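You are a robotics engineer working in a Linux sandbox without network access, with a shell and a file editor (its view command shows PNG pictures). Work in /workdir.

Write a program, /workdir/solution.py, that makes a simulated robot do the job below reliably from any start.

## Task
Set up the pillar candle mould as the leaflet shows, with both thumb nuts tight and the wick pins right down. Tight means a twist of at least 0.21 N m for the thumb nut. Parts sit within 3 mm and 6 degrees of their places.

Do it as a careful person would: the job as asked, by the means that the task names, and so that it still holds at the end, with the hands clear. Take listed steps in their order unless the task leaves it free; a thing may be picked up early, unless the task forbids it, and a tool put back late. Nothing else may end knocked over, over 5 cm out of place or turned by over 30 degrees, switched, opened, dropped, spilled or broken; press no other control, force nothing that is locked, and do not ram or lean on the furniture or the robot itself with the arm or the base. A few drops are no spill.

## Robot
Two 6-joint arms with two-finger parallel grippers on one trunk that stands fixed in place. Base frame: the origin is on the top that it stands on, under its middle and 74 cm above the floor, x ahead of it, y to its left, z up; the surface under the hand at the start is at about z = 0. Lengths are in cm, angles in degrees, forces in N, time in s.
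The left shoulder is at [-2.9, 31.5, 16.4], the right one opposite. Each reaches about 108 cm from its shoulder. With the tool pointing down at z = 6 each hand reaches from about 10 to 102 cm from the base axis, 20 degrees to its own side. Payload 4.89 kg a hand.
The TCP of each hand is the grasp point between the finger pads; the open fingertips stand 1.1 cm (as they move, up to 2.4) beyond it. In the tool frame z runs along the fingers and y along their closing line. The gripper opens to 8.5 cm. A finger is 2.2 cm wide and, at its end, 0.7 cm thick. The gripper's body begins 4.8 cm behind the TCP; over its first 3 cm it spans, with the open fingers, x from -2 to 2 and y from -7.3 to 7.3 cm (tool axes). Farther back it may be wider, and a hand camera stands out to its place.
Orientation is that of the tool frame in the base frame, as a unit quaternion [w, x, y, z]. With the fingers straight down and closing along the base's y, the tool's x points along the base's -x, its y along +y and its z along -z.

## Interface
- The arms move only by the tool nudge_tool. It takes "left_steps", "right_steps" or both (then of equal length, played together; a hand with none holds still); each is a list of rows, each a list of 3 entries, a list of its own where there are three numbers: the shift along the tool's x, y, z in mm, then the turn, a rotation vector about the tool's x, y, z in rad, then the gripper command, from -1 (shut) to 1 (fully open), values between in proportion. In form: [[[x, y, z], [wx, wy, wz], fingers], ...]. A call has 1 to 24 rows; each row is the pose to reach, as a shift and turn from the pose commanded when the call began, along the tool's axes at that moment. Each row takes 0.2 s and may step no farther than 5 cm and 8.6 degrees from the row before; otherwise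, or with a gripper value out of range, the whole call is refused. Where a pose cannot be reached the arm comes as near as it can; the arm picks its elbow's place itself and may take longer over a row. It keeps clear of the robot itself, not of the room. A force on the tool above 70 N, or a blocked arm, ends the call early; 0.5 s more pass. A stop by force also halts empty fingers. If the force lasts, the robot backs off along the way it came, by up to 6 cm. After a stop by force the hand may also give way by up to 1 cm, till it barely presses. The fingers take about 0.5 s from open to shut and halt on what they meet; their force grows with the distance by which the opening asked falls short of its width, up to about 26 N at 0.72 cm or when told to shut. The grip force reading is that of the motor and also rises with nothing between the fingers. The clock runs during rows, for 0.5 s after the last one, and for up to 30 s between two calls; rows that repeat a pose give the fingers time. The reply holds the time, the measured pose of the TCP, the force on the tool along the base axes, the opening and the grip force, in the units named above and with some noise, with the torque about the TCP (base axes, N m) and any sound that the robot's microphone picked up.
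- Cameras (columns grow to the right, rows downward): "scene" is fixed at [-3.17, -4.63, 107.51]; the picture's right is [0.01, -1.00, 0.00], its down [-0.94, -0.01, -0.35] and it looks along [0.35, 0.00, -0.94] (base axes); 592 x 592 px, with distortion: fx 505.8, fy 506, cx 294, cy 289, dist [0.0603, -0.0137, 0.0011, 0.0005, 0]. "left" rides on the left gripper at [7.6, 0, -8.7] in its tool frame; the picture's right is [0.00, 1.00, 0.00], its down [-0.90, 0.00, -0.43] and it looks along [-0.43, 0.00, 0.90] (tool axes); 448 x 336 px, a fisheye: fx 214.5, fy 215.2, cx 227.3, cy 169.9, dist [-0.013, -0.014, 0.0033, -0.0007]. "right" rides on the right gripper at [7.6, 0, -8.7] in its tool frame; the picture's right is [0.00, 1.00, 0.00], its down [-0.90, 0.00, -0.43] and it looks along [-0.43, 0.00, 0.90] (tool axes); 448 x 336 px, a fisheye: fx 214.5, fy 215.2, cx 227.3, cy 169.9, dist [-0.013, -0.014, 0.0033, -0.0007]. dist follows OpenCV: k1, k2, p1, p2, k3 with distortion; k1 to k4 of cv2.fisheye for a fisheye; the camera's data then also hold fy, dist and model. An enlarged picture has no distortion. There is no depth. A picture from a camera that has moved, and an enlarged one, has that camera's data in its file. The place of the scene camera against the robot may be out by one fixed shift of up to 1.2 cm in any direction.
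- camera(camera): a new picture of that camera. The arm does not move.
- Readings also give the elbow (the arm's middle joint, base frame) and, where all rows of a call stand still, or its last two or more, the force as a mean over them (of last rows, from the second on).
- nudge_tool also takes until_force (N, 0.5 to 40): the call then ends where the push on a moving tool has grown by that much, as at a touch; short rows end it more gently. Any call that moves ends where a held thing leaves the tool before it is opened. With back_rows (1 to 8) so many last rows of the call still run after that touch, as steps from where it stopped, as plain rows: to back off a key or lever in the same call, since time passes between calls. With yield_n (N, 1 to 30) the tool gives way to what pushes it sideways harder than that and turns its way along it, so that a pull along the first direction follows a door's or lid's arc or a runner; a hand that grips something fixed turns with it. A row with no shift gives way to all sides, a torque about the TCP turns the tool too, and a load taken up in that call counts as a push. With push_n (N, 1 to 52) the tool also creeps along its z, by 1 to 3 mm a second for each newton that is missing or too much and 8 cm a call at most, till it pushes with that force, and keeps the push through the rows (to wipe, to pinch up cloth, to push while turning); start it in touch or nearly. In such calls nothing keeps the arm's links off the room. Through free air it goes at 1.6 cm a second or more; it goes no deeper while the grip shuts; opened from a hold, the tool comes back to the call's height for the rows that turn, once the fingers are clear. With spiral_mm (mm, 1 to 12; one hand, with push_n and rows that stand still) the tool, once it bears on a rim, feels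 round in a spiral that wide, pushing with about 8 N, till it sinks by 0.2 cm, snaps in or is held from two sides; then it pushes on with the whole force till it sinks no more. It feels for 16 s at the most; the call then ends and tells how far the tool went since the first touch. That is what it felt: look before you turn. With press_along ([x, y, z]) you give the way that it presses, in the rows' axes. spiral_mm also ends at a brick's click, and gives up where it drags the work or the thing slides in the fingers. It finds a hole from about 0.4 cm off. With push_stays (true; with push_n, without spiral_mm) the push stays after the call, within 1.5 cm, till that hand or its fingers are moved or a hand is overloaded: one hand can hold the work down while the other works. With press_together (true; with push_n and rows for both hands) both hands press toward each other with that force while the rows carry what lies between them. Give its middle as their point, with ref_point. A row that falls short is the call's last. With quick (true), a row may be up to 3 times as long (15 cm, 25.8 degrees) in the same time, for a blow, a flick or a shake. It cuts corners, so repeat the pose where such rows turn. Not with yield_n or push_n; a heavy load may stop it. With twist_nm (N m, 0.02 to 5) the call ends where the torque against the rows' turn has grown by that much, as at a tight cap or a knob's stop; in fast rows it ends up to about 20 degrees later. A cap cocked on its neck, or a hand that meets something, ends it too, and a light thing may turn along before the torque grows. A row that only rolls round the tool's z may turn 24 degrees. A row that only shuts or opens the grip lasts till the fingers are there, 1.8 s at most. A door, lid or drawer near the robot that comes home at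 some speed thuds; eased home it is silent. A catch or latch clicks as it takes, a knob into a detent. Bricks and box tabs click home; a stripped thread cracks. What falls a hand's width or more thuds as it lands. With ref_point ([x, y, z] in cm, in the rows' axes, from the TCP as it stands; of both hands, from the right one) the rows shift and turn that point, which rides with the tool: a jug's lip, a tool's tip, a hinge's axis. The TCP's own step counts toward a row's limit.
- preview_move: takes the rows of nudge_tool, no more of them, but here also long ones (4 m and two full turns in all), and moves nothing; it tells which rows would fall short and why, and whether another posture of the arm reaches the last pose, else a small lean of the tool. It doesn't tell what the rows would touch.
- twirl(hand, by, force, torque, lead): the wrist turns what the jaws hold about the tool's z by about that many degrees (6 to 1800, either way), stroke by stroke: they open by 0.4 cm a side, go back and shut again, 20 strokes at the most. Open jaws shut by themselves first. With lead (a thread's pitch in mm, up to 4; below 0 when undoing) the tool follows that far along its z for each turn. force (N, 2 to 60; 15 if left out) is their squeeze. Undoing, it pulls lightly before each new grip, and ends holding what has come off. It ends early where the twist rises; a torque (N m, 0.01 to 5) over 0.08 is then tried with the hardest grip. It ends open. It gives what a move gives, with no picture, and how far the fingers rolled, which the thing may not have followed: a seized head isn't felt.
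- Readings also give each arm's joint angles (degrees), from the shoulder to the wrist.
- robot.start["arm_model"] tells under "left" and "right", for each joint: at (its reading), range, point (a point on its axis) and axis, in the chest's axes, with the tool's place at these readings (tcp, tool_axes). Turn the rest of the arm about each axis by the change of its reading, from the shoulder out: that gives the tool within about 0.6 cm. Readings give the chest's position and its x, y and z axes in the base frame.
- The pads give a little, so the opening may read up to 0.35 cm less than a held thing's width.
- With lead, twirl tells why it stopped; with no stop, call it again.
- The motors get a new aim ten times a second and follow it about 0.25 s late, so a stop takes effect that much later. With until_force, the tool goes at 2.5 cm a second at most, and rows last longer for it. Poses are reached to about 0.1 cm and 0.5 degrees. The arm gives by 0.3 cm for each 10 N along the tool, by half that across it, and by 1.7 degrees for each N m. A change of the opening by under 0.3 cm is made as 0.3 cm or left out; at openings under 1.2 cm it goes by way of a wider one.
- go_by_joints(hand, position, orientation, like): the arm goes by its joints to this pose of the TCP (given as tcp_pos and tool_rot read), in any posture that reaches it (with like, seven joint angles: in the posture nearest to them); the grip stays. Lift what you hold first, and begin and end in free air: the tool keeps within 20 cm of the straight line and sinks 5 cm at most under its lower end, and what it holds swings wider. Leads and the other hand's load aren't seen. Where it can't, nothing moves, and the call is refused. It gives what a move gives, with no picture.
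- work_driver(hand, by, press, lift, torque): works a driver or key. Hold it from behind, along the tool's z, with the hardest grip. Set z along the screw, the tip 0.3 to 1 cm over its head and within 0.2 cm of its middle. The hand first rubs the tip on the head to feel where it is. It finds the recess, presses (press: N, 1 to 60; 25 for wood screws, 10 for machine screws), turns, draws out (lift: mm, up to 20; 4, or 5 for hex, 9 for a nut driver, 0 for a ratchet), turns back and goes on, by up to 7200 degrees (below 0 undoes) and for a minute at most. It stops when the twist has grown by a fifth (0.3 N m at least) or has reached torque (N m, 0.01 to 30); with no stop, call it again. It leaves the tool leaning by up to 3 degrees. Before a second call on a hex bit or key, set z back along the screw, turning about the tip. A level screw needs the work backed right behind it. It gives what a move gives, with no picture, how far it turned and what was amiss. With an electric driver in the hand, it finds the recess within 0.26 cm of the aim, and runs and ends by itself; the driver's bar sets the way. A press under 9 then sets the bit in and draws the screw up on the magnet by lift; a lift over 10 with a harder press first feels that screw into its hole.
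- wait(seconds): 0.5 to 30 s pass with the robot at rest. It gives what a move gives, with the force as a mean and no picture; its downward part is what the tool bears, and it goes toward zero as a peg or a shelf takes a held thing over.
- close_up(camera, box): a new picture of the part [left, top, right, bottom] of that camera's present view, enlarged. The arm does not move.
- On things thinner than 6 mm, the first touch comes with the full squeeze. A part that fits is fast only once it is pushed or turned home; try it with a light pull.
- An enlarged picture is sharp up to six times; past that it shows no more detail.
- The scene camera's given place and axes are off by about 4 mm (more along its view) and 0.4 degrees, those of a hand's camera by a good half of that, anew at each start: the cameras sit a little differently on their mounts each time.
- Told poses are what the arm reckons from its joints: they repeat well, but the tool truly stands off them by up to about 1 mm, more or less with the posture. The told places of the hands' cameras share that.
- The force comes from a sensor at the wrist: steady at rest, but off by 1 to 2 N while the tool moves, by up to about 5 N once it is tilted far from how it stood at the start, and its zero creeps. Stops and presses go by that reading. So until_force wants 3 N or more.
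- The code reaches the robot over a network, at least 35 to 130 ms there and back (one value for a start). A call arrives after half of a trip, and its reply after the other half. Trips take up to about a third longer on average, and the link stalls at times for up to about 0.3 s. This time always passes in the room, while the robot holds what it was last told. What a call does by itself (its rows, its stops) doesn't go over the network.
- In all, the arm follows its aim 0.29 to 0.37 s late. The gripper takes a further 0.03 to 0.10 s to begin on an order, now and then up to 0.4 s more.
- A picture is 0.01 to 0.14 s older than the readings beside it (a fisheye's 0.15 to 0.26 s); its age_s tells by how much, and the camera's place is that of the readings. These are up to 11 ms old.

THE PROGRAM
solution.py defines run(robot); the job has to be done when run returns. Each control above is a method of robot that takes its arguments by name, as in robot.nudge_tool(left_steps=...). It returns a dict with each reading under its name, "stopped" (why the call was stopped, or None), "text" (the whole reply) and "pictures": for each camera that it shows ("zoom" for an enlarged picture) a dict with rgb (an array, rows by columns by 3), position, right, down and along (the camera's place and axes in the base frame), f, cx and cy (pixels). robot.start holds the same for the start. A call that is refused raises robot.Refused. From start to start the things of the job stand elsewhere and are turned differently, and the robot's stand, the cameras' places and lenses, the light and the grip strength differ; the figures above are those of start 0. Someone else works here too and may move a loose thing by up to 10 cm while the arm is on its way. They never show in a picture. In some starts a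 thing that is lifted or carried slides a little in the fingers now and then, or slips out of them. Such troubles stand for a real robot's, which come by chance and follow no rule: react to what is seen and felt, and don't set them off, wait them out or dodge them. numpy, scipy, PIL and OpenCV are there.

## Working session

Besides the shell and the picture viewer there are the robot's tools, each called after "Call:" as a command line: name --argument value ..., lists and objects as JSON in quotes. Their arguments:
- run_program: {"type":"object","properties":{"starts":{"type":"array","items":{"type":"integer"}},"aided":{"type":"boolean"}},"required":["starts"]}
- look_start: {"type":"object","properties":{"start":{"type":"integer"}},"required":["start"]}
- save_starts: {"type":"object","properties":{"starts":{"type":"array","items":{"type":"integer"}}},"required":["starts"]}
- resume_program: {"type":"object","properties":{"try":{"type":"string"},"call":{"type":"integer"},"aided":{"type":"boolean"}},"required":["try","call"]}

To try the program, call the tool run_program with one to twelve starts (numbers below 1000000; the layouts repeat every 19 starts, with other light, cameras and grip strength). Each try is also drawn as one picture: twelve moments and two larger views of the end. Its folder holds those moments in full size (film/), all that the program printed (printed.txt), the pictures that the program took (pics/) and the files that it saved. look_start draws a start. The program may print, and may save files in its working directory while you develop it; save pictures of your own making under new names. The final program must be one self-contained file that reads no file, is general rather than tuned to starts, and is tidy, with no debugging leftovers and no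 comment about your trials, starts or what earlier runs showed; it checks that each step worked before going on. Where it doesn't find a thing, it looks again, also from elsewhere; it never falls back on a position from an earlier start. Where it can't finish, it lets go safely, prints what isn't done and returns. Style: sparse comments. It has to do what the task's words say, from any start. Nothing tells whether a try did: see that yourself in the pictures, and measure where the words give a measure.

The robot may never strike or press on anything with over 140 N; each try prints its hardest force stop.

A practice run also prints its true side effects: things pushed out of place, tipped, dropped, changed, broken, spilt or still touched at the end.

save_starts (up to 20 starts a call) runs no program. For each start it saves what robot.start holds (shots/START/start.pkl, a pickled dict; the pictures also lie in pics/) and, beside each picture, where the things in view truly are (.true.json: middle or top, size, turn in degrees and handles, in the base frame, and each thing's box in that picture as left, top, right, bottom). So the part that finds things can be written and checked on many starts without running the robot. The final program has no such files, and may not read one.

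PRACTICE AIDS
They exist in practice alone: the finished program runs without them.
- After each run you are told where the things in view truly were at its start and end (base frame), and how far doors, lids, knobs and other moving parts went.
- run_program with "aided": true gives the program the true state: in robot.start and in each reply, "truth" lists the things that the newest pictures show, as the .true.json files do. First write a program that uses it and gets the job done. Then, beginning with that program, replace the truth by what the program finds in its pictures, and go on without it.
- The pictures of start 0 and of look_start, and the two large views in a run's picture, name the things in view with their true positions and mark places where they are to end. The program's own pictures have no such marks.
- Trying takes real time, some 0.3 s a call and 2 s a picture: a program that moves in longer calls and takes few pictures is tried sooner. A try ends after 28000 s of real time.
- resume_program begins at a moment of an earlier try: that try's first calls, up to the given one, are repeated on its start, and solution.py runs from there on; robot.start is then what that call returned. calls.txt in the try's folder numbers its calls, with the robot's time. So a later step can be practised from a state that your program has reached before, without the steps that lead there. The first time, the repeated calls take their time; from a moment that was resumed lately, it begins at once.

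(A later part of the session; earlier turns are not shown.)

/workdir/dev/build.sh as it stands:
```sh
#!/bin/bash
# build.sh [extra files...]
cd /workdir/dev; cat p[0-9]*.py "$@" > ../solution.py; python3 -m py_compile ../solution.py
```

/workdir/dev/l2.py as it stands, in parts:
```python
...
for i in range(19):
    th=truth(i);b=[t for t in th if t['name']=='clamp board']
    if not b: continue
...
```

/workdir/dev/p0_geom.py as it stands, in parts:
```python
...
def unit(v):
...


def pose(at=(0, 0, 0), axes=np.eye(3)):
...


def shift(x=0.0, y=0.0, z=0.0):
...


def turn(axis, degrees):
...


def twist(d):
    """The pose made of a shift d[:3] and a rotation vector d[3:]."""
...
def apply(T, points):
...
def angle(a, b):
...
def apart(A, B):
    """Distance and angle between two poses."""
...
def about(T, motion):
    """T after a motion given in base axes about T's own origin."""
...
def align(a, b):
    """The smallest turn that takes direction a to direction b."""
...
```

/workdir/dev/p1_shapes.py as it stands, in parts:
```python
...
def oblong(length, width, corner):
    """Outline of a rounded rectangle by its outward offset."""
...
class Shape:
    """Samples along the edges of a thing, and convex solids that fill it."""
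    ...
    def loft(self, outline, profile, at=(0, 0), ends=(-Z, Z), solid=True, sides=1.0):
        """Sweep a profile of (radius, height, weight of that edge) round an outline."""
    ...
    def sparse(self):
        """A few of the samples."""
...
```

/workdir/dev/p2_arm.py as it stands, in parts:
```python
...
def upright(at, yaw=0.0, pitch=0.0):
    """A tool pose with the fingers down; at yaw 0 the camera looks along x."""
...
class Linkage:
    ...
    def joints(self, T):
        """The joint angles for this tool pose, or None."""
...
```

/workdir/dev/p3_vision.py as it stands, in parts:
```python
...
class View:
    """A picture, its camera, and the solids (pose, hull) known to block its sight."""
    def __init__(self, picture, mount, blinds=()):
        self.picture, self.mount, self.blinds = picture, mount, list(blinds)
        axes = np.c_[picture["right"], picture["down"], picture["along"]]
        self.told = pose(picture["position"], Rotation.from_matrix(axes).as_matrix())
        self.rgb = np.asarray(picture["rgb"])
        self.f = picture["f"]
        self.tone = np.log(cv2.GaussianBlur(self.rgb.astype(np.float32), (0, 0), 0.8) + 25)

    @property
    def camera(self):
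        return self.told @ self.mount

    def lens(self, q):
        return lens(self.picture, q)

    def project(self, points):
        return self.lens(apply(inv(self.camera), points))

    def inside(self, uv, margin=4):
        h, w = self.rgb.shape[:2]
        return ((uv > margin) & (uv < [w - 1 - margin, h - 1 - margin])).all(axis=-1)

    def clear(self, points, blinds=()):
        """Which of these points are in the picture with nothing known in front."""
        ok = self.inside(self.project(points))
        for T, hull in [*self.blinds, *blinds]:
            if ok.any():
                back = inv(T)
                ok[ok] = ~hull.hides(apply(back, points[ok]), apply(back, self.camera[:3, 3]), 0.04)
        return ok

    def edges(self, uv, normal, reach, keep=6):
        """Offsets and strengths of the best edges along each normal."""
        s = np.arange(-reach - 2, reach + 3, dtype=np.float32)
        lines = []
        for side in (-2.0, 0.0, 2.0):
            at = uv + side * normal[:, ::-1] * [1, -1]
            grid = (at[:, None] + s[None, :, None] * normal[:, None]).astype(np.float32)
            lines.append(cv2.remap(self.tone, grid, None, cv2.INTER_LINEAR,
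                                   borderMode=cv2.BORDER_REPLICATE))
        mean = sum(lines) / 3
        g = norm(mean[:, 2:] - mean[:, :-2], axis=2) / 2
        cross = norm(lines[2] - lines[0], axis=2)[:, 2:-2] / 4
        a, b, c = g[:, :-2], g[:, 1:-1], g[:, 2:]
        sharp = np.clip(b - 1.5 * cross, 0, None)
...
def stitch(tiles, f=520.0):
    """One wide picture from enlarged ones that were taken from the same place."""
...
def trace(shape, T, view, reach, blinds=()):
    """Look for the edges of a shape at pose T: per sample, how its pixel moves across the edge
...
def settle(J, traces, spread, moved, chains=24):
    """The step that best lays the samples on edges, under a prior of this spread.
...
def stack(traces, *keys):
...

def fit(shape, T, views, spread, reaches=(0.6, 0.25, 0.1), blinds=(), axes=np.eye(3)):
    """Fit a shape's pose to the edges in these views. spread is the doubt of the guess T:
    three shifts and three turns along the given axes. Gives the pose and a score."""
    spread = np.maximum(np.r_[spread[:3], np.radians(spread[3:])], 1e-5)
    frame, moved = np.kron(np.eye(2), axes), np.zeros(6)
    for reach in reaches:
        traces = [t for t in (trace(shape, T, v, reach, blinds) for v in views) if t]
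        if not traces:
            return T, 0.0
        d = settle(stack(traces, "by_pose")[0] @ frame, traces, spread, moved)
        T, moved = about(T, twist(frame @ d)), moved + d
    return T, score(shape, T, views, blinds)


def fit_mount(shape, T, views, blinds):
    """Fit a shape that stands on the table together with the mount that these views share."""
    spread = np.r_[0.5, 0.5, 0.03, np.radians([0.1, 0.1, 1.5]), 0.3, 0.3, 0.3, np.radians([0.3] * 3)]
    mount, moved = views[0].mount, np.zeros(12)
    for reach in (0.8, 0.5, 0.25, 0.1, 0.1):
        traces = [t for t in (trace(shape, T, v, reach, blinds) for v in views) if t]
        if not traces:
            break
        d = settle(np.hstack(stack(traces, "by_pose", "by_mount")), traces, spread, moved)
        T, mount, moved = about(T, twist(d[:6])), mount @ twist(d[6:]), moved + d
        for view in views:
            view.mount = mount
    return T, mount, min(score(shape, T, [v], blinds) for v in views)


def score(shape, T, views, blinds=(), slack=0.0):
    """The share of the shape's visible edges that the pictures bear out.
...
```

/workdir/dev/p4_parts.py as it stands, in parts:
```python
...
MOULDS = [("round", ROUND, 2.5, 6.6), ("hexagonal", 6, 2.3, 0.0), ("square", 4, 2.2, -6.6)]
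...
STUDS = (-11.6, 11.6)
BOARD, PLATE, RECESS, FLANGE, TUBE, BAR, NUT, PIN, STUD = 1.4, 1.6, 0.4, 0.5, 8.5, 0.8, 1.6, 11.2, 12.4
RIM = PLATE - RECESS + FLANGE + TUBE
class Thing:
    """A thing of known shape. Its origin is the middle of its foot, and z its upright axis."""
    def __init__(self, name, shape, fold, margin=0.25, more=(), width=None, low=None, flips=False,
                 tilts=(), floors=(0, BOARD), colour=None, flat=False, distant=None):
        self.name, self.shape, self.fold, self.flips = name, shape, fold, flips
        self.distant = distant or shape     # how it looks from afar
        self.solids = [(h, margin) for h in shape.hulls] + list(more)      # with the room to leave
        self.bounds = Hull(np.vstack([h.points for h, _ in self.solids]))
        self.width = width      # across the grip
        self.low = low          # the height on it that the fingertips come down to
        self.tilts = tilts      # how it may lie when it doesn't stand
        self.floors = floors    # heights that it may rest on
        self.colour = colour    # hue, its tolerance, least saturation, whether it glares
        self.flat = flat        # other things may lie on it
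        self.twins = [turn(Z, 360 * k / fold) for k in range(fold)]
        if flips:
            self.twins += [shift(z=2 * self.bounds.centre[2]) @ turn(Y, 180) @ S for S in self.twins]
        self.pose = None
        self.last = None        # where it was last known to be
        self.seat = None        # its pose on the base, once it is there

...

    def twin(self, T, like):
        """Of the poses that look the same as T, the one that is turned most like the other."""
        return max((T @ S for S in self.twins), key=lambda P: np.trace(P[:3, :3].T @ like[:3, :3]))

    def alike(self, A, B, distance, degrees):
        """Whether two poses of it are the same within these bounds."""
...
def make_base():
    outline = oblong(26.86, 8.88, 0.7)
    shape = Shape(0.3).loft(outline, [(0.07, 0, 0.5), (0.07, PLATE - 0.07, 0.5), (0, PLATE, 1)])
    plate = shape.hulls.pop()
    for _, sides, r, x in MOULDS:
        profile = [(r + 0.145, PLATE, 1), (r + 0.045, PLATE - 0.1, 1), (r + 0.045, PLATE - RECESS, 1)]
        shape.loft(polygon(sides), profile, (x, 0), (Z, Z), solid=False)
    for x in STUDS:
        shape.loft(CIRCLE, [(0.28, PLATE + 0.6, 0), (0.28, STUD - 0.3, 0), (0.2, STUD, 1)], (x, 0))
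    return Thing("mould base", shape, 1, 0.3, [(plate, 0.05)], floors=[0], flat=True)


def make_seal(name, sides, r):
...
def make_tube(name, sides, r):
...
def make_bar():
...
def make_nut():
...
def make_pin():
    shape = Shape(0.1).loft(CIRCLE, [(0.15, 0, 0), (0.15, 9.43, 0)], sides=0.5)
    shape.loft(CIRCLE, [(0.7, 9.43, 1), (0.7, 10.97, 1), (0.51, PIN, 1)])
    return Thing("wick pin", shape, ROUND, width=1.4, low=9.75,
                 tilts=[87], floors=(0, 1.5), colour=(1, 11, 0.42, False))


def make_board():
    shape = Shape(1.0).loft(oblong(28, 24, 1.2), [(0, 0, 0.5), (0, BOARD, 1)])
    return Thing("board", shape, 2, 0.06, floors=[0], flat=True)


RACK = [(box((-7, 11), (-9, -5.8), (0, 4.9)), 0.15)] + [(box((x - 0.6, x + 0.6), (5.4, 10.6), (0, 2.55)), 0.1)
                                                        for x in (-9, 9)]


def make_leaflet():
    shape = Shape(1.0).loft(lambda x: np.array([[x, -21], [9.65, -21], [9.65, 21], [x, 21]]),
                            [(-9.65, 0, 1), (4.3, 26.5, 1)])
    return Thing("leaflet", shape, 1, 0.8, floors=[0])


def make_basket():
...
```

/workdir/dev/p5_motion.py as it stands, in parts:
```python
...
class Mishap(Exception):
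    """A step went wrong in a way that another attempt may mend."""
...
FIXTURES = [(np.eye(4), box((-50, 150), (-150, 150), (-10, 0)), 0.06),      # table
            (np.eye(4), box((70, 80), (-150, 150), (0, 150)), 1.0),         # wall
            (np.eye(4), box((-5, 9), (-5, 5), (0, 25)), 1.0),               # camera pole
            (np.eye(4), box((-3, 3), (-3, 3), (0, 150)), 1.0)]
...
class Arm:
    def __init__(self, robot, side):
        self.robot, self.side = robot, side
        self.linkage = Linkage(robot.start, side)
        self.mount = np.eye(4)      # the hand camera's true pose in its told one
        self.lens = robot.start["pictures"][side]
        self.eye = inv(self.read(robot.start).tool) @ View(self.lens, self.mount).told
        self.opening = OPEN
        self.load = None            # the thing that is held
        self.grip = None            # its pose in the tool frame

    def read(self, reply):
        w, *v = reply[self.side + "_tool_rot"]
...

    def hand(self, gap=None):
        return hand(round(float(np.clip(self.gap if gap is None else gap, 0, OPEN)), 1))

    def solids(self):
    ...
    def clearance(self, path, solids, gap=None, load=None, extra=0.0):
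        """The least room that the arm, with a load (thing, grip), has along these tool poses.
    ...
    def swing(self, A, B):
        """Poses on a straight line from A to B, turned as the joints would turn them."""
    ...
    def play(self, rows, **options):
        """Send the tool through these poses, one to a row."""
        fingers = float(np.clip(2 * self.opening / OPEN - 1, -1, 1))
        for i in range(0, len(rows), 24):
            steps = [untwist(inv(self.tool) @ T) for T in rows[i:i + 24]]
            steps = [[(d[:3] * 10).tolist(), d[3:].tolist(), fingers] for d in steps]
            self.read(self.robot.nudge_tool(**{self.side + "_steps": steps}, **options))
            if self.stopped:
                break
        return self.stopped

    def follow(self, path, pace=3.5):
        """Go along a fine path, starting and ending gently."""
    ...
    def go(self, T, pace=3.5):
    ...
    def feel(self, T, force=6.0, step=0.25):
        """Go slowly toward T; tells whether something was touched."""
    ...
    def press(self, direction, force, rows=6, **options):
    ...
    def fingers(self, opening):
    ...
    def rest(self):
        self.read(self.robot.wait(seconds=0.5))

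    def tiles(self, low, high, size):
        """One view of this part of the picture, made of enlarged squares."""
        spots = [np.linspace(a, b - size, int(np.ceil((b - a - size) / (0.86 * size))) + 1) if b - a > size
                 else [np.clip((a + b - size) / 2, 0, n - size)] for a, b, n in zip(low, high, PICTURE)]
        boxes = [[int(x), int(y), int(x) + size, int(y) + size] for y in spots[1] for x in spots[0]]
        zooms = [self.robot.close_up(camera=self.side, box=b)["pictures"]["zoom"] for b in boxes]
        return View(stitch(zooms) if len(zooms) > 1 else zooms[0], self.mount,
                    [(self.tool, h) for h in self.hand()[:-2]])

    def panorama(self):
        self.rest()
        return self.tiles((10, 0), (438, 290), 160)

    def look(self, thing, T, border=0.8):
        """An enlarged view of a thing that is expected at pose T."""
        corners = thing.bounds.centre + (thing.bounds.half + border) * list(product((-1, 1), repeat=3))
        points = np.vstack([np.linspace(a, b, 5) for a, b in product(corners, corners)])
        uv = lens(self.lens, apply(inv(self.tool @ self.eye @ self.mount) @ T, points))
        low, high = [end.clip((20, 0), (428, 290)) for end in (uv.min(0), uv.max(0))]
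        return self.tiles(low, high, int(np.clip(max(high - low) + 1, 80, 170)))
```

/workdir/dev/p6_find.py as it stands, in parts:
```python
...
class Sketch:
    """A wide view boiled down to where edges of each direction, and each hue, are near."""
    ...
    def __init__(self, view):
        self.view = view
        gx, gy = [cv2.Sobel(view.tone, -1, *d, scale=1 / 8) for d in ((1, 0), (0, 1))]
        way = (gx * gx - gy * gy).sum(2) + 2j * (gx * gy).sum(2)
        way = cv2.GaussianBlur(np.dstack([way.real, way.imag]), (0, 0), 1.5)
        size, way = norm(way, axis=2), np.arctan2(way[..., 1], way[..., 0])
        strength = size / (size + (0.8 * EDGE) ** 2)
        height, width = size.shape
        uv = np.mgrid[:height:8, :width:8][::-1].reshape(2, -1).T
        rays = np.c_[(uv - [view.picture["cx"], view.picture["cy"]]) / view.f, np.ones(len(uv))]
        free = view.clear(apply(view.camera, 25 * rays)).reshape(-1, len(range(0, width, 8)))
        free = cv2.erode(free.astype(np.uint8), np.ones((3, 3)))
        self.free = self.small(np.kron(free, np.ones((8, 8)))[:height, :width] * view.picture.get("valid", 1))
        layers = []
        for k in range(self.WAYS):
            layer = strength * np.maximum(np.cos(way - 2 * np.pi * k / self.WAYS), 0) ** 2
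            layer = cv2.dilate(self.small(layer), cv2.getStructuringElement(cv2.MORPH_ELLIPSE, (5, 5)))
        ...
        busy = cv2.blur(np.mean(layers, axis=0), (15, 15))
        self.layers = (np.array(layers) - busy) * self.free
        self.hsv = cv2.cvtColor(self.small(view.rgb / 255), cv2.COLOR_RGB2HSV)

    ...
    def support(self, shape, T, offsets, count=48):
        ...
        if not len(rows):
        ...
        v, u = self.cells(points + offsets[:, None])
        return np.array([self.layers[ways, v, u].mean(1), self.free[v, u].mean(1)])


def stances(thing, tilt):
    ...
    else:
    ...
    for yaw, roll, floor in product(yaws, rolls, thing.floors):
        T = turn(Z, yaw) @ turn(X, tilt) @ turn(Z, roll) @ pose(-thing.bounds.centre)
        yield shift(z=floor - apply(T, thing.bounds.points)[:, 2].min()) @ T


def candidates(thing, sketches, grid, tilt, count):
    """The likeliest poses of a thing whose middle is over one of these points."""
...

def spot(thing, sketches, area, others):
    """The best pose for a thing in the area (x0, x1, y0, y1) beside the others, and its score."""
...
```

```bash
cd /workdir/dev; python3 - <<'E'
s=open('p4_parts.py').read()
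s=s.replace('''    def twin(self, T, like):''','''    @property
    def kind(self):
        return self.name.split()[-1]

    @property
    def corners(self):
        return self.bounds.centre + self.bounds.half * list(product((-1, 1), repeat=3))

    def lose(self):
        self.last, self.pose, self.seat = self.middle, None, None

    def resting(self, T, floor):
        """T lowered or raised till the thing touches this height."""
        return shift(z=floor - apply(T, self.bounds.points)[:, 2].min()) @ T

    def level(self, T):
        """T put exactly flat if it is nearly so, else None."""
        axes = [Z, -Z]
        if 90 in self.tilts and self.kind != "nut":
            axes += [T[2, :3] * [1, 1, 0]] if self.fold == ROUND else [S[:3, 1] for S in self.twins]
        up = min(axes, key=lambda a: angle(a, T[2, :3]))
        if np.radians(angle(up, T[2, :3])) * 2 * self.bounds.half.max() > 0.65:
            return None
        centre = pose(self.bounds.centre)
        T = about(T @ centre, align(T[:3, :3] @ up, Z)) @ inv(centre)
        floors = [self.resting(T, floor) for floor in self.floors]
        return next((P for P in floors if abs(P[2, 3] - T[2, 3]) < 0.45), T)

    def twin(self, T, like):''')
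s=s.replace("self.last = None        # where it was last known to be","self.last = None        # where it was when it went missing")
a=s.index('def make_board');b=s.index('def make_leaflet')
s=s[:a]+'''def make_board():
    return Shape(1.0).loft(oblong(28, 24, 1.2), [(0, 0, 0.5), (0, BOARD, 1)])


def make_tube_board():
    return Thing("tube board", make_board(), 2, 0.06, floors=[0], flat=True)


def make_clamp_board():
    shape = make_board().loft(oblong(17.6, 3, 0.1), [(0, BOARD, 0), (0, 4.9, 1)], (1.9, -7.45), sides=0)
    blocks = [(box((x - 0.6, x + 0.6), (5.4, 10.6), (0, 2.55)), 0.06) for x in (-9, 9)]
    return Thing("clamp board", shape, 1, 0.1, blocks, floors=[0], flat=True)


'''+s[b:]
open('p4_parts.py','w').write(s)

s=open('p5_motion.py').read()
s=s.replace('''        self.grip = None            # its pose in the tool frame
''','''        self.grip = None            # its pose in the tool frame
        self.calibrated = self.parked = False
''')
s=s.replace('''    def hand(self, gap=None):
        return hand(round(float(np.clip(self.gap if gap is None else gap, 0, OPEN)), 1))
''','''    def take_in(self, reply):
        """Read a reply, and see that what should be in the hand still is."""
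        self.read(reply)
        if self.load:
            self.load.pose = self.tool @ self.grip
            if self.gap < self.load.width * 0.3:
                thing, self.load = self.load, None
                thing.lose()
                raise Mishap(f"the {thing.name} is not in the hand")

    def hand(self, gap=None):
        gap = max(self.gap, self.opening) if gap is None else gap
        return hand(round(float(np.clip(gap, 0, OPEN)), 1))
''')
s=s.replace('self.read(self.robot.nudge_tool(','self.take_in(self.robot.nudge_tool(').replace('self.read(self.robot.wait(','self.take_in(self.robot.wait(')
s=s.replace('''        return View(stitch(zooms) if len(zooms) > 1 else zooms[0], self.mount,
                    [(self.tool, h) for h in self.hand()[:-2]])

    def panorama(self):
        self.rest()
        return self.tiles((10, 0), (438, 290), 160)
''','''        return View(stitch(zooms) if len(zooms) > 1 else zooms[0], self.mount,
                    [(self.tool, h) for h in self.hand(self.gap)[:-2]])

    def panorama(self):
        self.rest()
        view = self.tiles((10, 0), (438, 290), 160)
        view.blinds += [(T, hull) for T, hull, _ in self.solids()[:3]]
        if self.load:
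            view.blinds += [(self.load.pose, hull) for hull in self.load.shape.hulls]
        return view
''')
s=s.replace('''        corners = thing.bounds.centre + (thing.bounds.half + border) * list(product((-1, 1), repeat=3))
''','''        corners = thing.corners + border * np.sign(thing.corners - thing.bounds.centre)
''')
open('p5_motion.py','w').write(s)

s=open('p6_find.py').read()
s=s.replace('''        T = turn(Z, yaw) @ turn(X, tilt) @ turn(Z, roll) @ pose(-thing.bounds.centre)
        yield shift(z=floor - apply(T, thing.bounds.points)[:, 2].min()) @ T
''','''        yield thing.resting(turn(Z, yaw) @ turn(X, tilt) @ turn(Z, roll) @ pose(-thing.bounds.centre), floor)
''')
s=s.replace("self.layers = (np.array(layers) - busy) * self.free","self.layers = ((np.array(layers) - busy) * self.free).astype(np.float16)")
s=s.replace("self.layers[ways, v, u].mean(1)","self.layers[ways, v, u].mean(1, dtype=float)")
s=s[:s.index('def spot(')]+'''def sight(thing, T, view, blinds):
    """The share of a thing at pose T that is in plain view."""
    return view.clear(apply(T, thing.shape.sparse[::5, :3]), blinds).mean()


def refine(thing, T, views, blinds):
    """Fit a rough pose to the wide views that show it best; gives the score and the pose."""
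    def worth(view):
        return sight(thing, T, view, blinds) / norm(view.camera[:3, 3] - T[:3, 3])

    views, shape = sorted(views, key=worth)[-3:], thing.distant
    spread = (0.5, 0.5, 0.5, 7, 7, 8) if thing.width else (0.5, 0.5, 0.1, 0.1, 0.1, 3)
    T, quality = fit(shape, T, views, spread, (0.8, 0.4, 0.15), blinds)
    if quality > 0.3:
        T, quality = fit(shape, T, views, spread, (0.4, 0.15), blinds)
    flat = thing.level(T)
    if flat is not None and quality > 0.3:
        T, quality = fit(shape, flat, views, (0.3, 0.3, 0.1, 0, 0, 4), (0.25, 0.15), blinds)
    seen = sum(sight(thing, T, view, blinds) for view in views)
    return score(shape, T, views, blinds, slack=1.5) * min(1, 0.4 + 0.4 * seen), T


def spot(thing, sketches, area, others, count=1):
    """Likely (score, pose) for so many things of this sort in the area (x0, x1, y0, y1)."""
    grid = np.mgrid[area[0]:area[1]:0.6, area[2]:area[3]:0.6, :1].reshape(3, -1).T
    for t in others:
        for hull in t.shape.hulls if not t.flat else ():
            level = apply(t.pose, hull.centre)[2] * Z if t.width else Z
            grid = grid[hull.distance(apply(inv(t.pose), grid + level)) > 0.4]
    views = [s.view for s in sketches]
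    blinds = [(t.pose, h) for t in others for h in t.shape.hulls if not t.flat]
    found = []
    for tilt in (0, *thing.tilts):
        handicap = 0.12 if tilt == 180 else 0.02 if tilt else 0
        for T in candidates(thing, sketches, grid, tilt, count + (2 if thing.colour else 6)):
            quality, T = refine(thing, T, views, blinds)
            found.append((quality - handicap, T))
    return found
'''
open('p6_find.py','w').write(s)
E
cat > p7_bench.py <<'E'


# ---------------------------------------------------------------- the bench

TABLE = (6, 58, -66, 66)
AREAS = {"mould base": (16, 48, -22, 26), "leaflet": (48, 70, -18, 18), "basket": (48, 72, 26, 58),
         "tube board": (22, 46, 10, 50), "clamp board": (22, 46, -48, -6),
         "left": (8, 56, 0, 64), "right": (8, 56, -64, 10)}
LOOKOUTS = {"left": [(38, 2, 0), (36, 13, 90), (30, 13, 145), (48, 12, 60), (38, 32, 0), (32, 40, 140)],
            "right": [(38, -28, 0), (32, -16, -90), (30, -30, -140), (36, -2, 0), (40, -42, -60)]}
PARKS = [(32, 44, 34), (38, 34, 36), (42, 26, 40)]
SURE = 0.42     # the score from which a thing counts as seen


class Bench:
    """What stands where, and the ways to move and look among it."""

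    def __init__(self, robot):
        self.robot = robot
        self.arms = self.left, self.right = Arm(robot, "left"), Arm(robot, "right")
        self.arm = self.left        # the one at work
        self.base, self.bar = make_base(), make_bar()
        self.seals = [make_seal(*m[:3]) for m in MOULDS]
        self.tubes = [make_tube(*m[:3]) for m in MOULDS]
        self.nuts = [make_nut() for _ in STUDS]
        self.pins = [make_pin() for _ in MOULDS]
        self.parts = [*self.seals, *self.tubes, self.bar, *self.nuts, *self.pins]
        self.boards = [make_tube_board(), make_clamp_board()]
        self.props = [make_leaflet(), make_basket(), *self.boards]
        # Till the tubes are seen, one may stand where the left shoulder would sweep.
        self.unseen = [(np.eye(4), box((11, 22), (20, 50), (0, 10)), 0.6)]

    @property
    def idle(self):
        return self.right if self.arm is self.left else self.left

    def known(self, *but):
        return [t for t in (self.base, *self.parts, *self.props)
                if t.pose is not None and t not in but and t is not self.arm.load]

    def loose(self, *but):
        return [t for t in self.known(*but) if t.width and t.seat is None]

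    def blinds(self, *but):
        held = [self.arm.load] if self.arm.load not in (None, *but) else []
        return [(t.pose, h) for t in self.known(*but) + held for h, _ in t.solids]

    def solids(self, *but):
        things = [(t.pose, h, margin if t.seat is None else 0.05)
                  for t in self.known(*but) for h, margin in t.solids]
        return FIXTURES + self.unseen + things + self.idle.solids()

    def put_at(self, thing, T):
        """Note a thing's pose; what is seated goes with the base."""
        thing.pose = T
        if thing is self.base:
            for t in self.parts:
                if t.seat is not None:
                    t.pose = T @ t.seat

    def route(self, B):
        """A free way to the tool pose B, as low as may be."""
        arm, solids = self.arm, self.solids()
        A, load = arm.tool, arm.load and (arm.load, arm.grip)
        extra = next((e for e in (0.8, 0.4, 0) if arm.clearance([A, B], solids, load=load, extra=e) >= 0), 0)
        if arm.clearance([B], solids, load=load) < -0.5:
            return None
        need = min(0, arm.clearance([A, B], solids, load=load) - 0.1)
        home = upright(arm.linkage.shoulder * [1, 0.4, 0] + [36, 0, 0])
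        for detour in (False, True):
            for lift in (0, 2, 4, 7, 10, 14, 19, 25):
                level = min(A[2, 3], B[2, 3]) + lift
                ends = [shift(z=max(0, level - T[2, 3])) @ T for T in (A, B)]
                stops = [A, ends[0], *[shift(z=level) @ home] * detour, ends[1], B]
                legs = [arm.swing(P, Q) for P, Q in zip(stops, stops[1:])]
                across = sum(legs[1:-1], [])
                if (arm.clearance(across, solids, load=load, extra=extra) >= 0
                        and arm.clearance(legs[0] + legs[-1], solids, load=load) >= need > -np.inf):
                    return sum(legs, [])
        return None

    def travel(self, *choices):
        """Go to the first of these poses that there is a way to; tells whether there was."""
        for B in choices:
            path = self.route(B)
            if path is not None:
                self.arm.parked = False
                self.arm.follow(path, 2.5 if self.arm.load else 4.0)
                return True
        return False

    def reach(self, *choices):
        if not self.travel(*choices):
            raise Mishap(f"no free way for the {self.arm.side} arm")

    def park(self):
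        if not self.arm.parked:
            self.arm.opening = OPEN
            self.reach(*[upright((x, y * self.arm.linkage.sign, z)) for x, y, z in PARKS])
            self.arm.parked = True

    def use(self, arm):
        """Make room for this arm to work."""
        if arm is not self.arm:
            self.park()
            self.arm = arm
        if not arm.calibrated and self.base.pose is not None:
            self.calibrate()

    def calibrate(self):
        """Find how the hand camera sits, from views of the base with the wrist rolled."""
        arm, base, views = self.arm, self.base, []
        at = np.r_[base.pose[:2, 3].clip((24, -12), (38, 10)), 24]
        for yaw in (0, 100, -100):
            self.reach(upright(at, yaw * arm.linkage.sign))
            arm.rest()
            views.append(arm.look(base, base.pose))
        T, mount, quality = fit_mount(base.shape, base.pose, views, self.blinds(base))
        if quality < 0.35:
            base.lose()
            raise Mishap("the base isn't where it was")
        self.put_at(base, T)
        arm.mount, arm.calibrated = mount, True

    def watch(self, thing, spread, reaches=(0.6, 0.25, 0.1), axes=np.eye(3)):
        """Look at a thing where it is expected; gives its pose and the score of the fit."""
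        view = self.arm.look(thing, thing.pose, reaches[0] + 0.2)
        return fit(thing.shape, thing.pose, [view], spread, reaches, self.blinds(thing), axes)

    def update(self, thing, doubt=0.4):
        """Take a closer look at a thing that rests somewhere."""
        flat = thing.level(thing.pose)
        spin = 12 * doubt if thing.bounds.half.max() < 8 else 3 * doubt
        if flat is not None:
            self.put_at(thing, flat)
            spin *= thing.fold != ROUND or abs(flat[2, 2]) < 0.5
            T, quality = self.watch(thing, (doubt, doubt, 0.12, 0.1, 0.1, spin))
        else:
            spread = (doubt, doubt, doubt, spin, spin, spin * (thing.fold != ROUND))
            T, quality = self.watch(thing, spread, axes=thing.pose[:3, :3])
        if quality < SURE:
            thing.lose()
            raise Mishap(f"the {thing.name} isn't where it was")
        self.put_at(thing, T)

    def review(self, thing):
        """See that the things round this one haven't been moved."""
        view = self.arm.panorama()
        near = [t for t in self.loose(thing) if norm(t.middle - thing.middle) < 20]
        gone = [t for t in near if sight(t, t.pose, view, self.blinds(t)) > 0.7 and
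                fit(t.shape, t.pose, [view], (0.3, 0.3, 0.2, 2, 2, 3), (0.5, 0.2), self.blinds(t))[1] < 0.27]
        for t in gone:
            t.lose()
        if gone:
            raise Mishap(f"the {gone[0].name} isn't where it was")

    def glance(self, lookouts, height=33):
        """Wide views from those of these (x, y, yaw) that the arm can get to."""
        if not self.arm.load:
            self.arm.opening = OPEN
        return [Sketch(self.arm.panorama()) for x, y, yaw in lookouts
                if self.travel(upright((x, y, height), yaw))]

    def identify(self, things, sketches, area=None):
        """Give these things the poses that the views bear out best, each to one thing only."""
        finds = []
        for name in dict.fromkeys(t.name for t in things if t.pose is None and sketches):
            same = [t for t in things if t.name == name and t.pose is None]
            where = area or AREAS.get(name, AREAS[self.arm.side])
            finds += [(*f, t) for f in spot(same[0], sketches, where, self.known(), len(same)) for t in same]
        for quality, T, thing in sorted(finds, key=lambda f: -f[0]):
            middle = apply(T, thing.bounds.centre)
            taken = thing.width and any(h.distance(apply(inv(t.pose), middle)) < 0.3
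                                        for t in self.known() if t.width for h in t.shape.hulls)
            if thing.pose is None and quality > SURE and not taken:
                self.put_at(thing, T)

    def survey(self):
        """Look over this arm's side of the table."""
        arm, lookouts = self.arm, LOOKOUTS[self.arm.side]
        parts = self.parts[:6] if arm is self.left else self.parts[6:]
        sketches = self.glance(lookouts[:3])
        self.identify([self.base], sketches)
        self.use(arm)
        for sketch in sketches:
            sketch.view.mount = arm.mount
        if arm is self.left:
            sketches += self.glance(lookouts[3:4])
        self.identify(self.props, sketches)
        self.identify(parts, sketches)
        self.unseen = []
        if any(t.pose is None for t in (self.base, *parts)):
            self.identify([self.base, *parts], sketches + self.glance(lookouts[len(sketches):]))

    def search(self, thing):
        """Look for a thing round where it was, and then all over the table."""
        arm, sketches = self.arm, []
        if thing.last is not None:
            x, y = thing.last[:2]
            out = thing.last[:2] - arm.linkage.shoulder[:2]
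            at = np.minimum(arm.linkage.shoulder[:2] + unit(out) * max(norm(out), 29), (46, 58))
            sketches = self.glance([(*at, yaw * arm.linkage.sign) for yaw in (0, 120, -110)], 26)
            self.identify([thing], sketches, (max(x - 15, 6), min(x + 15, 64), y - 15, y + 15))
        for lookouts in LOOKOUTS[arm.side][:3], LOOKOUTS[arm.side][3:]:
            if thing.pose is None:
                sketches += self.glance(lookouts)
                self.identify([thing], sketches, TABLE)
E
cat > p8_job.py <<'E'


# ---------------------------------------------------------------- the job

HOVER = 5.0     # how far the hand stands off a grip before it goes in
PLAY = 1.2      # how much wider than a thing the fingers open
PITCHES = (0, 10, -10, 20, -20, 30, -30, 45, -45)
ATTEMPTS = 9
THREAD = 1.0    # mm a turn
TIGHT = 0.3     # N m


class Stuck(Exception):
    """A step failed in all its attempts."""


def grip_for(thing, pitch):
    """The thing's pose in the tool frame when the hand takes it with this lean."""
    corner = 0.9 * np.clip(pitch / 30, -1, 1)
    rise = (1.1 - abs(corner)) * np.sin(np.radians(abs(pitch)))
    return inv(upright((0, 0, thing.low + rise), 0, pitch) @ shift(corner, 0, -tip(thing.width)))


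def lean(grip):
    """The angle between a held thing's axis and the fingers."""
    return angle(grip[:3, 2], -Z)


class Job(Bench):
    def __init__(self, robot):
        super().__init__(robot)
        self.attempt = self.misses = 0
        self.surveyed, self.tight, self.pressed = set(), set(), set()
        # For each part: where it sits on the base, and how far above that it begins to go in.
        xs = [m[3] for m in MOULDS]
        self.goals = {self.bar: (shift(z=RIM), STUD - RIM)}
        self.goals.update({t: (shift(x, 0, PLATE - RECESS), RECESS) for t, x in zip(self.seals, xs)})
        self.goals.update({t: (shift(x, 0, RIM - TUBE), 1.3) for t, x in zip(self.tubes, xs)})
        self.goals.update({t: (shift(x, 0, STUD - NUT / 2), NUT / 2) for t, x in zip(self.nuts, STUDS)})
        self.goals.update({t: (shift(x, 0, RIM + BAR - SHANK), SHANK) for t, x in zip(self.pins, xs)})

    def ease(self, thing, T, grip, solids):
        """The room that the hand has to take or leave a thing at T; below zero it isn't free."""
        tool = T @ inv(grip)
        way = [tool @ shift(z=-k) for k in np.arange(0, HOVER + 0.5)] + [shift(z=3) @ tool]
        room = self.arm.clearance(way, solids, thing.width + PLAY)
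        return min(room, self.arm.clearance([tool], solids, thing.width)) if room >= 0 else room

    def best(self, thing, place, grip, tries=40):
        """Of the poses that are the same as this place, the best for this grip: (cost, pose)."""
        options = []
        for T in [place @ S for S in thing.twins]:
            tool = T @ inv(grip)
            q = self.arm.linkage.joints(tool) if tool[2, 2] < -0.45 else None
            if q is not None:
                options.append((angle(tool[:3, 2], -Z) / 20 + (abs(q[5]) / 150) ** 2, T))
        solids, found = self.solids(thing), (np.inf, None)
        for cost, T in sorted(options, key=lambda o: o[0])[:tries]:
            if cost > found[0]:
                break
            room = self.ease(thing, T, grip, solids)
            if room >= 0:
                found = min(found, (cost + 1 / (room + 0.5) - 1 / 3.5, T), key=lambda o: o[0])
        return found

    def seating(self, thing, grip):
        """The best way to seat a thing with this grip: (cost, pose)."""
        if lean(grip) > (50 if thing in self.pins else 35):
            return np.inf, None
        return self.best(thing, self.base.pose @ self.goals[thing][0], grip)

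    def plan(self, thing, to_seat):
        """The best (pose, grip) to take a thing with, or None."""
        found = (np.inf, None)
        for pitch in PITCHES:
            grip = grip_for(thing, pitch)
            if found[0] < abs(pitch) / 20:
                break
            cost, T = self.best(thing, thing.pose, grip)
            if T is not None:
                cost += min(6, self.seating(thing, grip)[0]) if to_seat else lean(grip) / 20
                found = min(found, (cost + abs(pitch) / 40, (T, grip)), key=lambda o: o[0])
        return found[1]

    def fetch(self, thing, due):
        """Pick up a thing, or else something that is in the way of it."""
        near = [t for t in self.loose(thing) if norm(t.middle - thing.middle) < 14]
        for t in [thing, *sorted(near, key=lambda t: norm(t.middle - thing.middle) - t.middle[2])]:
            for arm in sorted(self.arms, key=lambda a: norm(t.middle - a.linkage.shoulder) - 12 * (a is self.arm)):
                self.use(arm)
                plan = self.plan(t, t is due)
                if plan:
                    return self.take(t, *plan)
                if norm(t.middle - self.idle.linkage.shoulder) > 55:
                    break
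        thing.lose()
        raise Mishap(f"the hands can't get at the {thing.name}")

    def approach(self, thing, T, grip):
        """Bring the open fingers round a thing, looking at it on the way."""
        arm = self.arm
        thing.pose, arm.opening = T, thing.width + PLAY
        back = T @ inv(grip) @ shift(z=-HOVER)
        self.reach(shift(z=max(0, 15 - back[2, 3])) @ back, back)
        arm.rest()
        self.update(thing)
        if self.attempt < 4 and thing.seat is None:
            self.review(thing)
        for away in (HOVER, 0):
            if self.ease(thing, thing.pose, grip, self.solids(thing)) < -0.6:
                raise Mishap(f"no room round the {thing.name}")
            tool = thing.pose @ inv(grip)
            arm.go(tool @ shift(z=-max(away, 3)), 2.0)
            if not away and arm.feel(tool) and apart(arm.tool, tool)[0] > 0.3:
                raise Mishap(f"the fingers met something by the {thing.name}")
            arm.rest()
            self.update(thing, 0.2)
        arm.go(thing.pose @ inv(grip))

    def take(self, thing, T, grip):
        arm = self.arm
        self.approach(thing, T, grip)
        arm.load, arm.grip, thing.seat, self.misses = thing, grip, None, 0
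        arm.fingers(0)
        self.lift()

    def lift(self):
        """Go straight up till the hand and what it holds are clear."""
        arm, solids = self.arm, self.solids()
        load = arm.load and (arm.load, arm.grip)
        poses = [shift(z=k) @ arm.tool for k in range(2, 14)]
        arm.go(next((T for T in poses if arm.clearance([T], solids, load=load, extra=0.8) >= 0), poses[3]), 1.2)

    def regard(self):
        """See how the held thing sits in the fingers."""
        arm, thing = self.arm, self.arm.load
        arm.rest()
        view = arm.look(thing, thing.pose, 1.2)
        squash = np.diag([1, min(1, arm.gap / thing.width) if thing in self.seals else 1, 1, 1])
        pivot = pose(inv(arm.grip)[:3, 3] + inv(arm.grip)[:3, 2] * 1.5)
        spin, fits = 1.5 * (thing.fold != ROUND), []
        for spread, reaches, handicap in [((0.2, 0.1, 0.2, 1.2, 3, spin), (0.5, 0.25, 0.1), 0),
                                          ((0.6, 0.1, 0.6, 2, 12, spin), (1.2, 0.6, 0.25, 0.1), 0.05)]:
            T, quality = fit(thing.shape, thing.pose @ squash, [view], spread, reaches, self.blinds(thing),
                             arm.tool[:3, :3], apply(thing.pose, pivot[:3, 3]))
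            fits.append((quality - handicap, T @ inv(squash)))
        quality, T = max(fits, key=lambda f: f[0])
        if quality > 0.3:
            thing.pose, arm.grip = T, inv(arm.tool) @ T

    def release(self):
        """Let go and draw back."""
        arm, thing = self.arm, self.arm.load
        arm.load = None
        arm.fingers(max(arm.gap, thing.width) + PLAY)
        arm.go(arm.tool @ shift(z=-HOVER), 1.5)
        arm.rest()

    def insert(self, thing, T):
        """Carry the held thing over its seat, line it up and push it home."""
        arm, entry = self.arm, self.goals[thing][1]
        seat = inv(self.base.pose) @ T
        self.reach(*[shift(z=entry + k) @ T @ inv(arm.grip) for k in (2, 3, 4.5)])
        for _ in range(5):
            self.regard()
            self.update(self.base, 0.3)
            T = self.base.pose @ seat
            if self.ease(thing, T, arm.grip, self.solids()) < -0.6:
                raise Mishap(f"the {thing.name} has shifted in the fingers")
            tool = shift(z=entry + 0.35) @ T @ inv(arm.grip)
            distance, degrees = apart(tool @ arm.grip, thing.pose)
            arm.go(tool, 1.0)
            if distance < 0.15 and degrees < 1.0:
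                break
        self.misses += 1
        arm.feel(shift(z=-0.4) @ T @ inv(arm.grip))
        for force in (15, 30, 48) if thing.kind in ("seal", "tube") else (8,):
            arm.press(-Z, force)
            short = thing.pose[2, 3] - T[2, 3]
            if short < 0.2 or short > entry - 0.1:
                break
        if not -0.5 < short < (2.0 if thing in self.pins else 0.22):
            raise Mishap(f"the {thing.name} didn't go in")
        self.release()
        thing.pose = T
        found, quality = self.watch(thing, (0.2, 0.2, 0.3, 2, 2, 3 * (thing.fold != ROUND)))
        if thing not in self.pins and (quality < SURE or not thing.alike(found, T, 0.3, 5)):
            thing.lose()
            raise Mishap(f"the {thing.name} isn't seated")
        thing.seat = seat

    def free_places(self, thing):
        """Spots with room all round, nearest first."""
        spots = np.mgrid[24:50:2.0, -20:52:2.0, :1].reshape(3, -1).T
        spots = spots[[min(norm((p - a.linkage.shoulder)[:2]) for a in self.arms) > 29 for p in spots]]
        room, radius = np.full(len(spots), 11.0), norm(thing.bounds.half[:2])
        for t in self.known():
            for hull, _ in t.solids:
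                distance = hull.distance(apply(inv(t.pose), spots + Z * hull.centre[2] * (t.width is None)
                                               + Z * t.middle[2] * (t.width is not None)))
                if t is self.boards[0]:
                    spots[distance < 0, 2] = BOARD
                    distance = np.where(np.abs(distance) > radius, np.inf, 0)
                room = np.minimum(room, distance)
        cost = norm(spots - thing.middle, axis=1) / 8 - room
        return [spots[k] for k in np.argsort(cost) if room[k] > radius + 2.5]

    def set_down(self):
        """Stand the held thing on a free spot, as upright as the grip allows."""
        arm, thing = self.arm, self.arm.load
        self.regard()
        spots = self.free_places(thing)[:40:4]
        tilts = (60, 87) if thing in self.pins else (0, 20, 40, 60, 75)
        for tilt, at in product(tilts, spots):
            options = []
            for yaw in range(0, 360, 30):
                T = pose(at) @ turn(Z, yaw) @ turn(Y, tilt) @ pose(-thing.bounds.centre)
                T = thing.resting(T, at[2])
                tool = T @ inv(arm.grip)
                q = arm.linkage.joints(tool) if tool[2, 2] < -0.45 else None
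                if q is not None:
                    options.append((apart(arm.tool, tool)[1] + abs(q[5]) / 2, T))
            for _, T in sorted(options, key=lambda o: o[0]):
                if (self.ease(thing, T, arm.grip, self.solids()) > 0.5
                        and self.travel(shift(z=1.5) @ T @ inv(arm.grip))):
                    self.regard()
                    arm.go(shift(z=0.8) @ T @ inv(arm.grip), 1.0)
                    arm.feel(shift(z=-0.6) @ T @ inv(arm.grip), 4)
                    self.release()
                    thing.pose = T
                    return self.update(thing) if tilt == 0 else thing.lose()
        raise Mishap(f"no place to put the {thing.name} down")

    def locate(self, thing):
        """Make sure that this thing, the base, and whatever went missing have a pose."""
        if not self.arm.load and thing.last is None and thing.pose is None:
            self.use(self.left if thing in self.parts[:6] else self.right)
        if not self.arm.load and self.arm not in self.surveyed:
            self.survey()
            self.surveyed.add(self.arm)
        for t in (self.base, *self.parts):
            needed = t in (self.base, thing)
            if t.pose is None and (needed or t.last is not None):
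                self.search(t)
                if t.pose is None and needed and not self.arm.load:
                    self.use(self.idle)
                    self.search(t)
                if t.pose is None and needed:
                    raise Mishap(f"the {t.name} is nowhere to be seen")
                t.last = None

    def install(self, thing):
        """One attempt to get a part onto its seat; tells whether it is there."""
        self.locate(thing)
        if not self.arm.load:
            swept = [t for t in self.loose() if t.middle[2] > 3.5 and t.kind == "tube"
                     and any(norm((t.middle - a.linkage.shoulder)[:2]) < 24 for a in self.arms)]
            self.fetch(swept[0] if swept else thing, thing)
        T = self.seating(thing, self.arm.grip)[1] if self.arm.load is thing and self.misses < 3 else None
        if T is None:
            self.set_down()
        else:
            self.insert(thing, T)
        return thing.seat is not None

    def screw(self, nut, turns, torque=None):
        """Turn a nut on its stud; tells whether it has come down and taken the torque."""
        arm, grip = self.arm, grip_for(nut, 0)
        T = self.best(nut, nut.pose, grip)[1]
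        if T is None:
            raise Mishap("no room round the thumb nut")
        self.approach(nut, T, grip)
        options = {"torque": torque} if torque else {}
        arm.read(self.robot.twirl(hand=arm.side, by=360 * turns, lead=THREAD, **options))
        stopped, arm.opening = arm.stopped or "", arm.gap
        arm.go(arm.tool @ shift(z=-HOVER), 1.5)
        arm.rest()
        nut.pose, quality = self.watch(nut, (0.1, 0.1, 0.3, 0.5, 0.5, 15))
        nut.seat = inv(self.base.pose) @ nut.pose
        return ("torque asked" if torque else "twist") in stopped

    def push_down(self, pin):
        """Press a pin home with the shut fingers; tells whether its head is on the bar."""
        arm = self.arm
        grip = inv(upright((0, 0, PIN)) @ shift(z=-tip(0)))
        T = self.best(pin, pin.pose, grip)[1]
        if T is None:
            raise Mishap("no room over the wick pin")
        tool, arm.opening = T @ inv(grip), 0
        self.reach(shift(z=3) @ tool)
        arm.feel(shift(z=-0.4) @ tool)
        arm.press(-Z, 48 if self.attempt else 35, 8)
        short = arm.tool[2, 3] - tool[2, 3]
        arm.opening = 4
        arm.go(shift(z=4) @ tool, 1.5)
        arm.rest()
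        found, quality = self.watch(pin, (0.1, 0.1, 0.3, 0.5, 0.5, 0))
        return abs(short) < 0.2 and quality > SURE and pin.alike(found, T, 0.3, 6)

    def recover(self):
        """Get the hand clear after a mishap."""
        arm = self.arm
        try:
            arm.rest()
        except Mishap:
            pass
        if not arm.load and arm.opening < 1:
            arm.fingers(arm.gap + 3)
        self.lift()

    def persist(self, what, action, *arguments):
        """Repeat an action till it tells that it has worked."""
        troubled = False
        for self.attempt in range(ATTEMPTS):
            try:
                if troubled:
                    self.recover()
                troubled = False
                if action(*arguments):
                    return
            except (Mishap, self.robot.Refused) as mishap:
                print(f"{what}: {mishap}")
                troubled = True
        raise Stuck(what)

    def begin(self):
        self.arm = self.right
        self.use(self.left)
        return True

    def build(self):
        self.persist("making room", self.begin)
        for thing in [*self.seals, *self.tubes, self.bar, *self.nuts]:
            self.persist("placing the " + thing.name, self.install, thing)
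        first, second = self.nuts
        # The bar would jam on its studs if one nut were drawn down ahead of the other.
        self.persist("starting the thumb nut", lambda: self.screw(first, 4.5) or True)
        for nut, torque in [(second, None), (first, None), (second, TIGHT / 2),
                            (first, TIGHT), (second, TIGHT), (first, TIGHT)]:
            self.persist("tightening the thumb nut", self.screw, nut, 4, torque)
        for pin in self.pins:
            self.persist("placing the wick pin", self.install, pin)
            self.persist("pressing the wick pin", self.push_down, pin)

    def finish(self):
        if self.arm.load:
            self.set_down()
        self.park()
        return True


def run(robot):
    job = Job(robot)
    try:
        job.build()
        print("The mould is set up.")
    except Stuck as step:
        print(f"Not done: {step}.")
    job.persist("drawing back", job.finish)
E
sed -i 's/^RIM = /SHANK = 9.43    # the length of a pin under its head\nRIM = /; s/(0.15, 9.43, 0)/(0.15, SHANK, 0)/; s/(0.7, 9.43, 1)/(0.7, SHANK, 1)/' p4_parts.py
python3 - <<'E'
s=open('/workdir/dev/p3_vision.py').read()
a=s.index('def fit(');b=s.index('def fit_mount')
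s=s[:a]+'''def fit(shape, T, views, spread, reaches=(0.6, 0.25, 0.1), blinds=(), axes=np.eye(3), pivot=None):
    """Fit a shape's pose to the edges in these views. spread is the doubt of the guess T: three
    shifts along the given axes and three turns about them at the pivot. Gives the pose and a score."""
    spread = np.maximum(np.r_[spread[:3], np.radians(spread[3:])], 1e-5)
    frame, moved = np.kron(np.eye(2), axes), np.zeros(6)
    if pivot is not None:
        frame[:3, 3:] = np.cross(axes.T, T[:3, 3] - pivot).T
    for reach in reaches:
        traces = [t for t in (trace(shape, T, v, reach, blinds) for v in views) if t]
        if not traces:
            return T, 0.0
        d = settle(stack(traces, "by_pose")[0] @ frame, traces, spread, moved)
        T, moved = about(T, twist(frame @ d)), moved + d
    return T, score(shape, T, views, blinds)


'''+s[b:]
open('/workdir/dev/p3_vision.py','w').write(s)
E
./build.sh && wc ../solution.py
```

```text
 1507  8944 69680 ../solution.py
```

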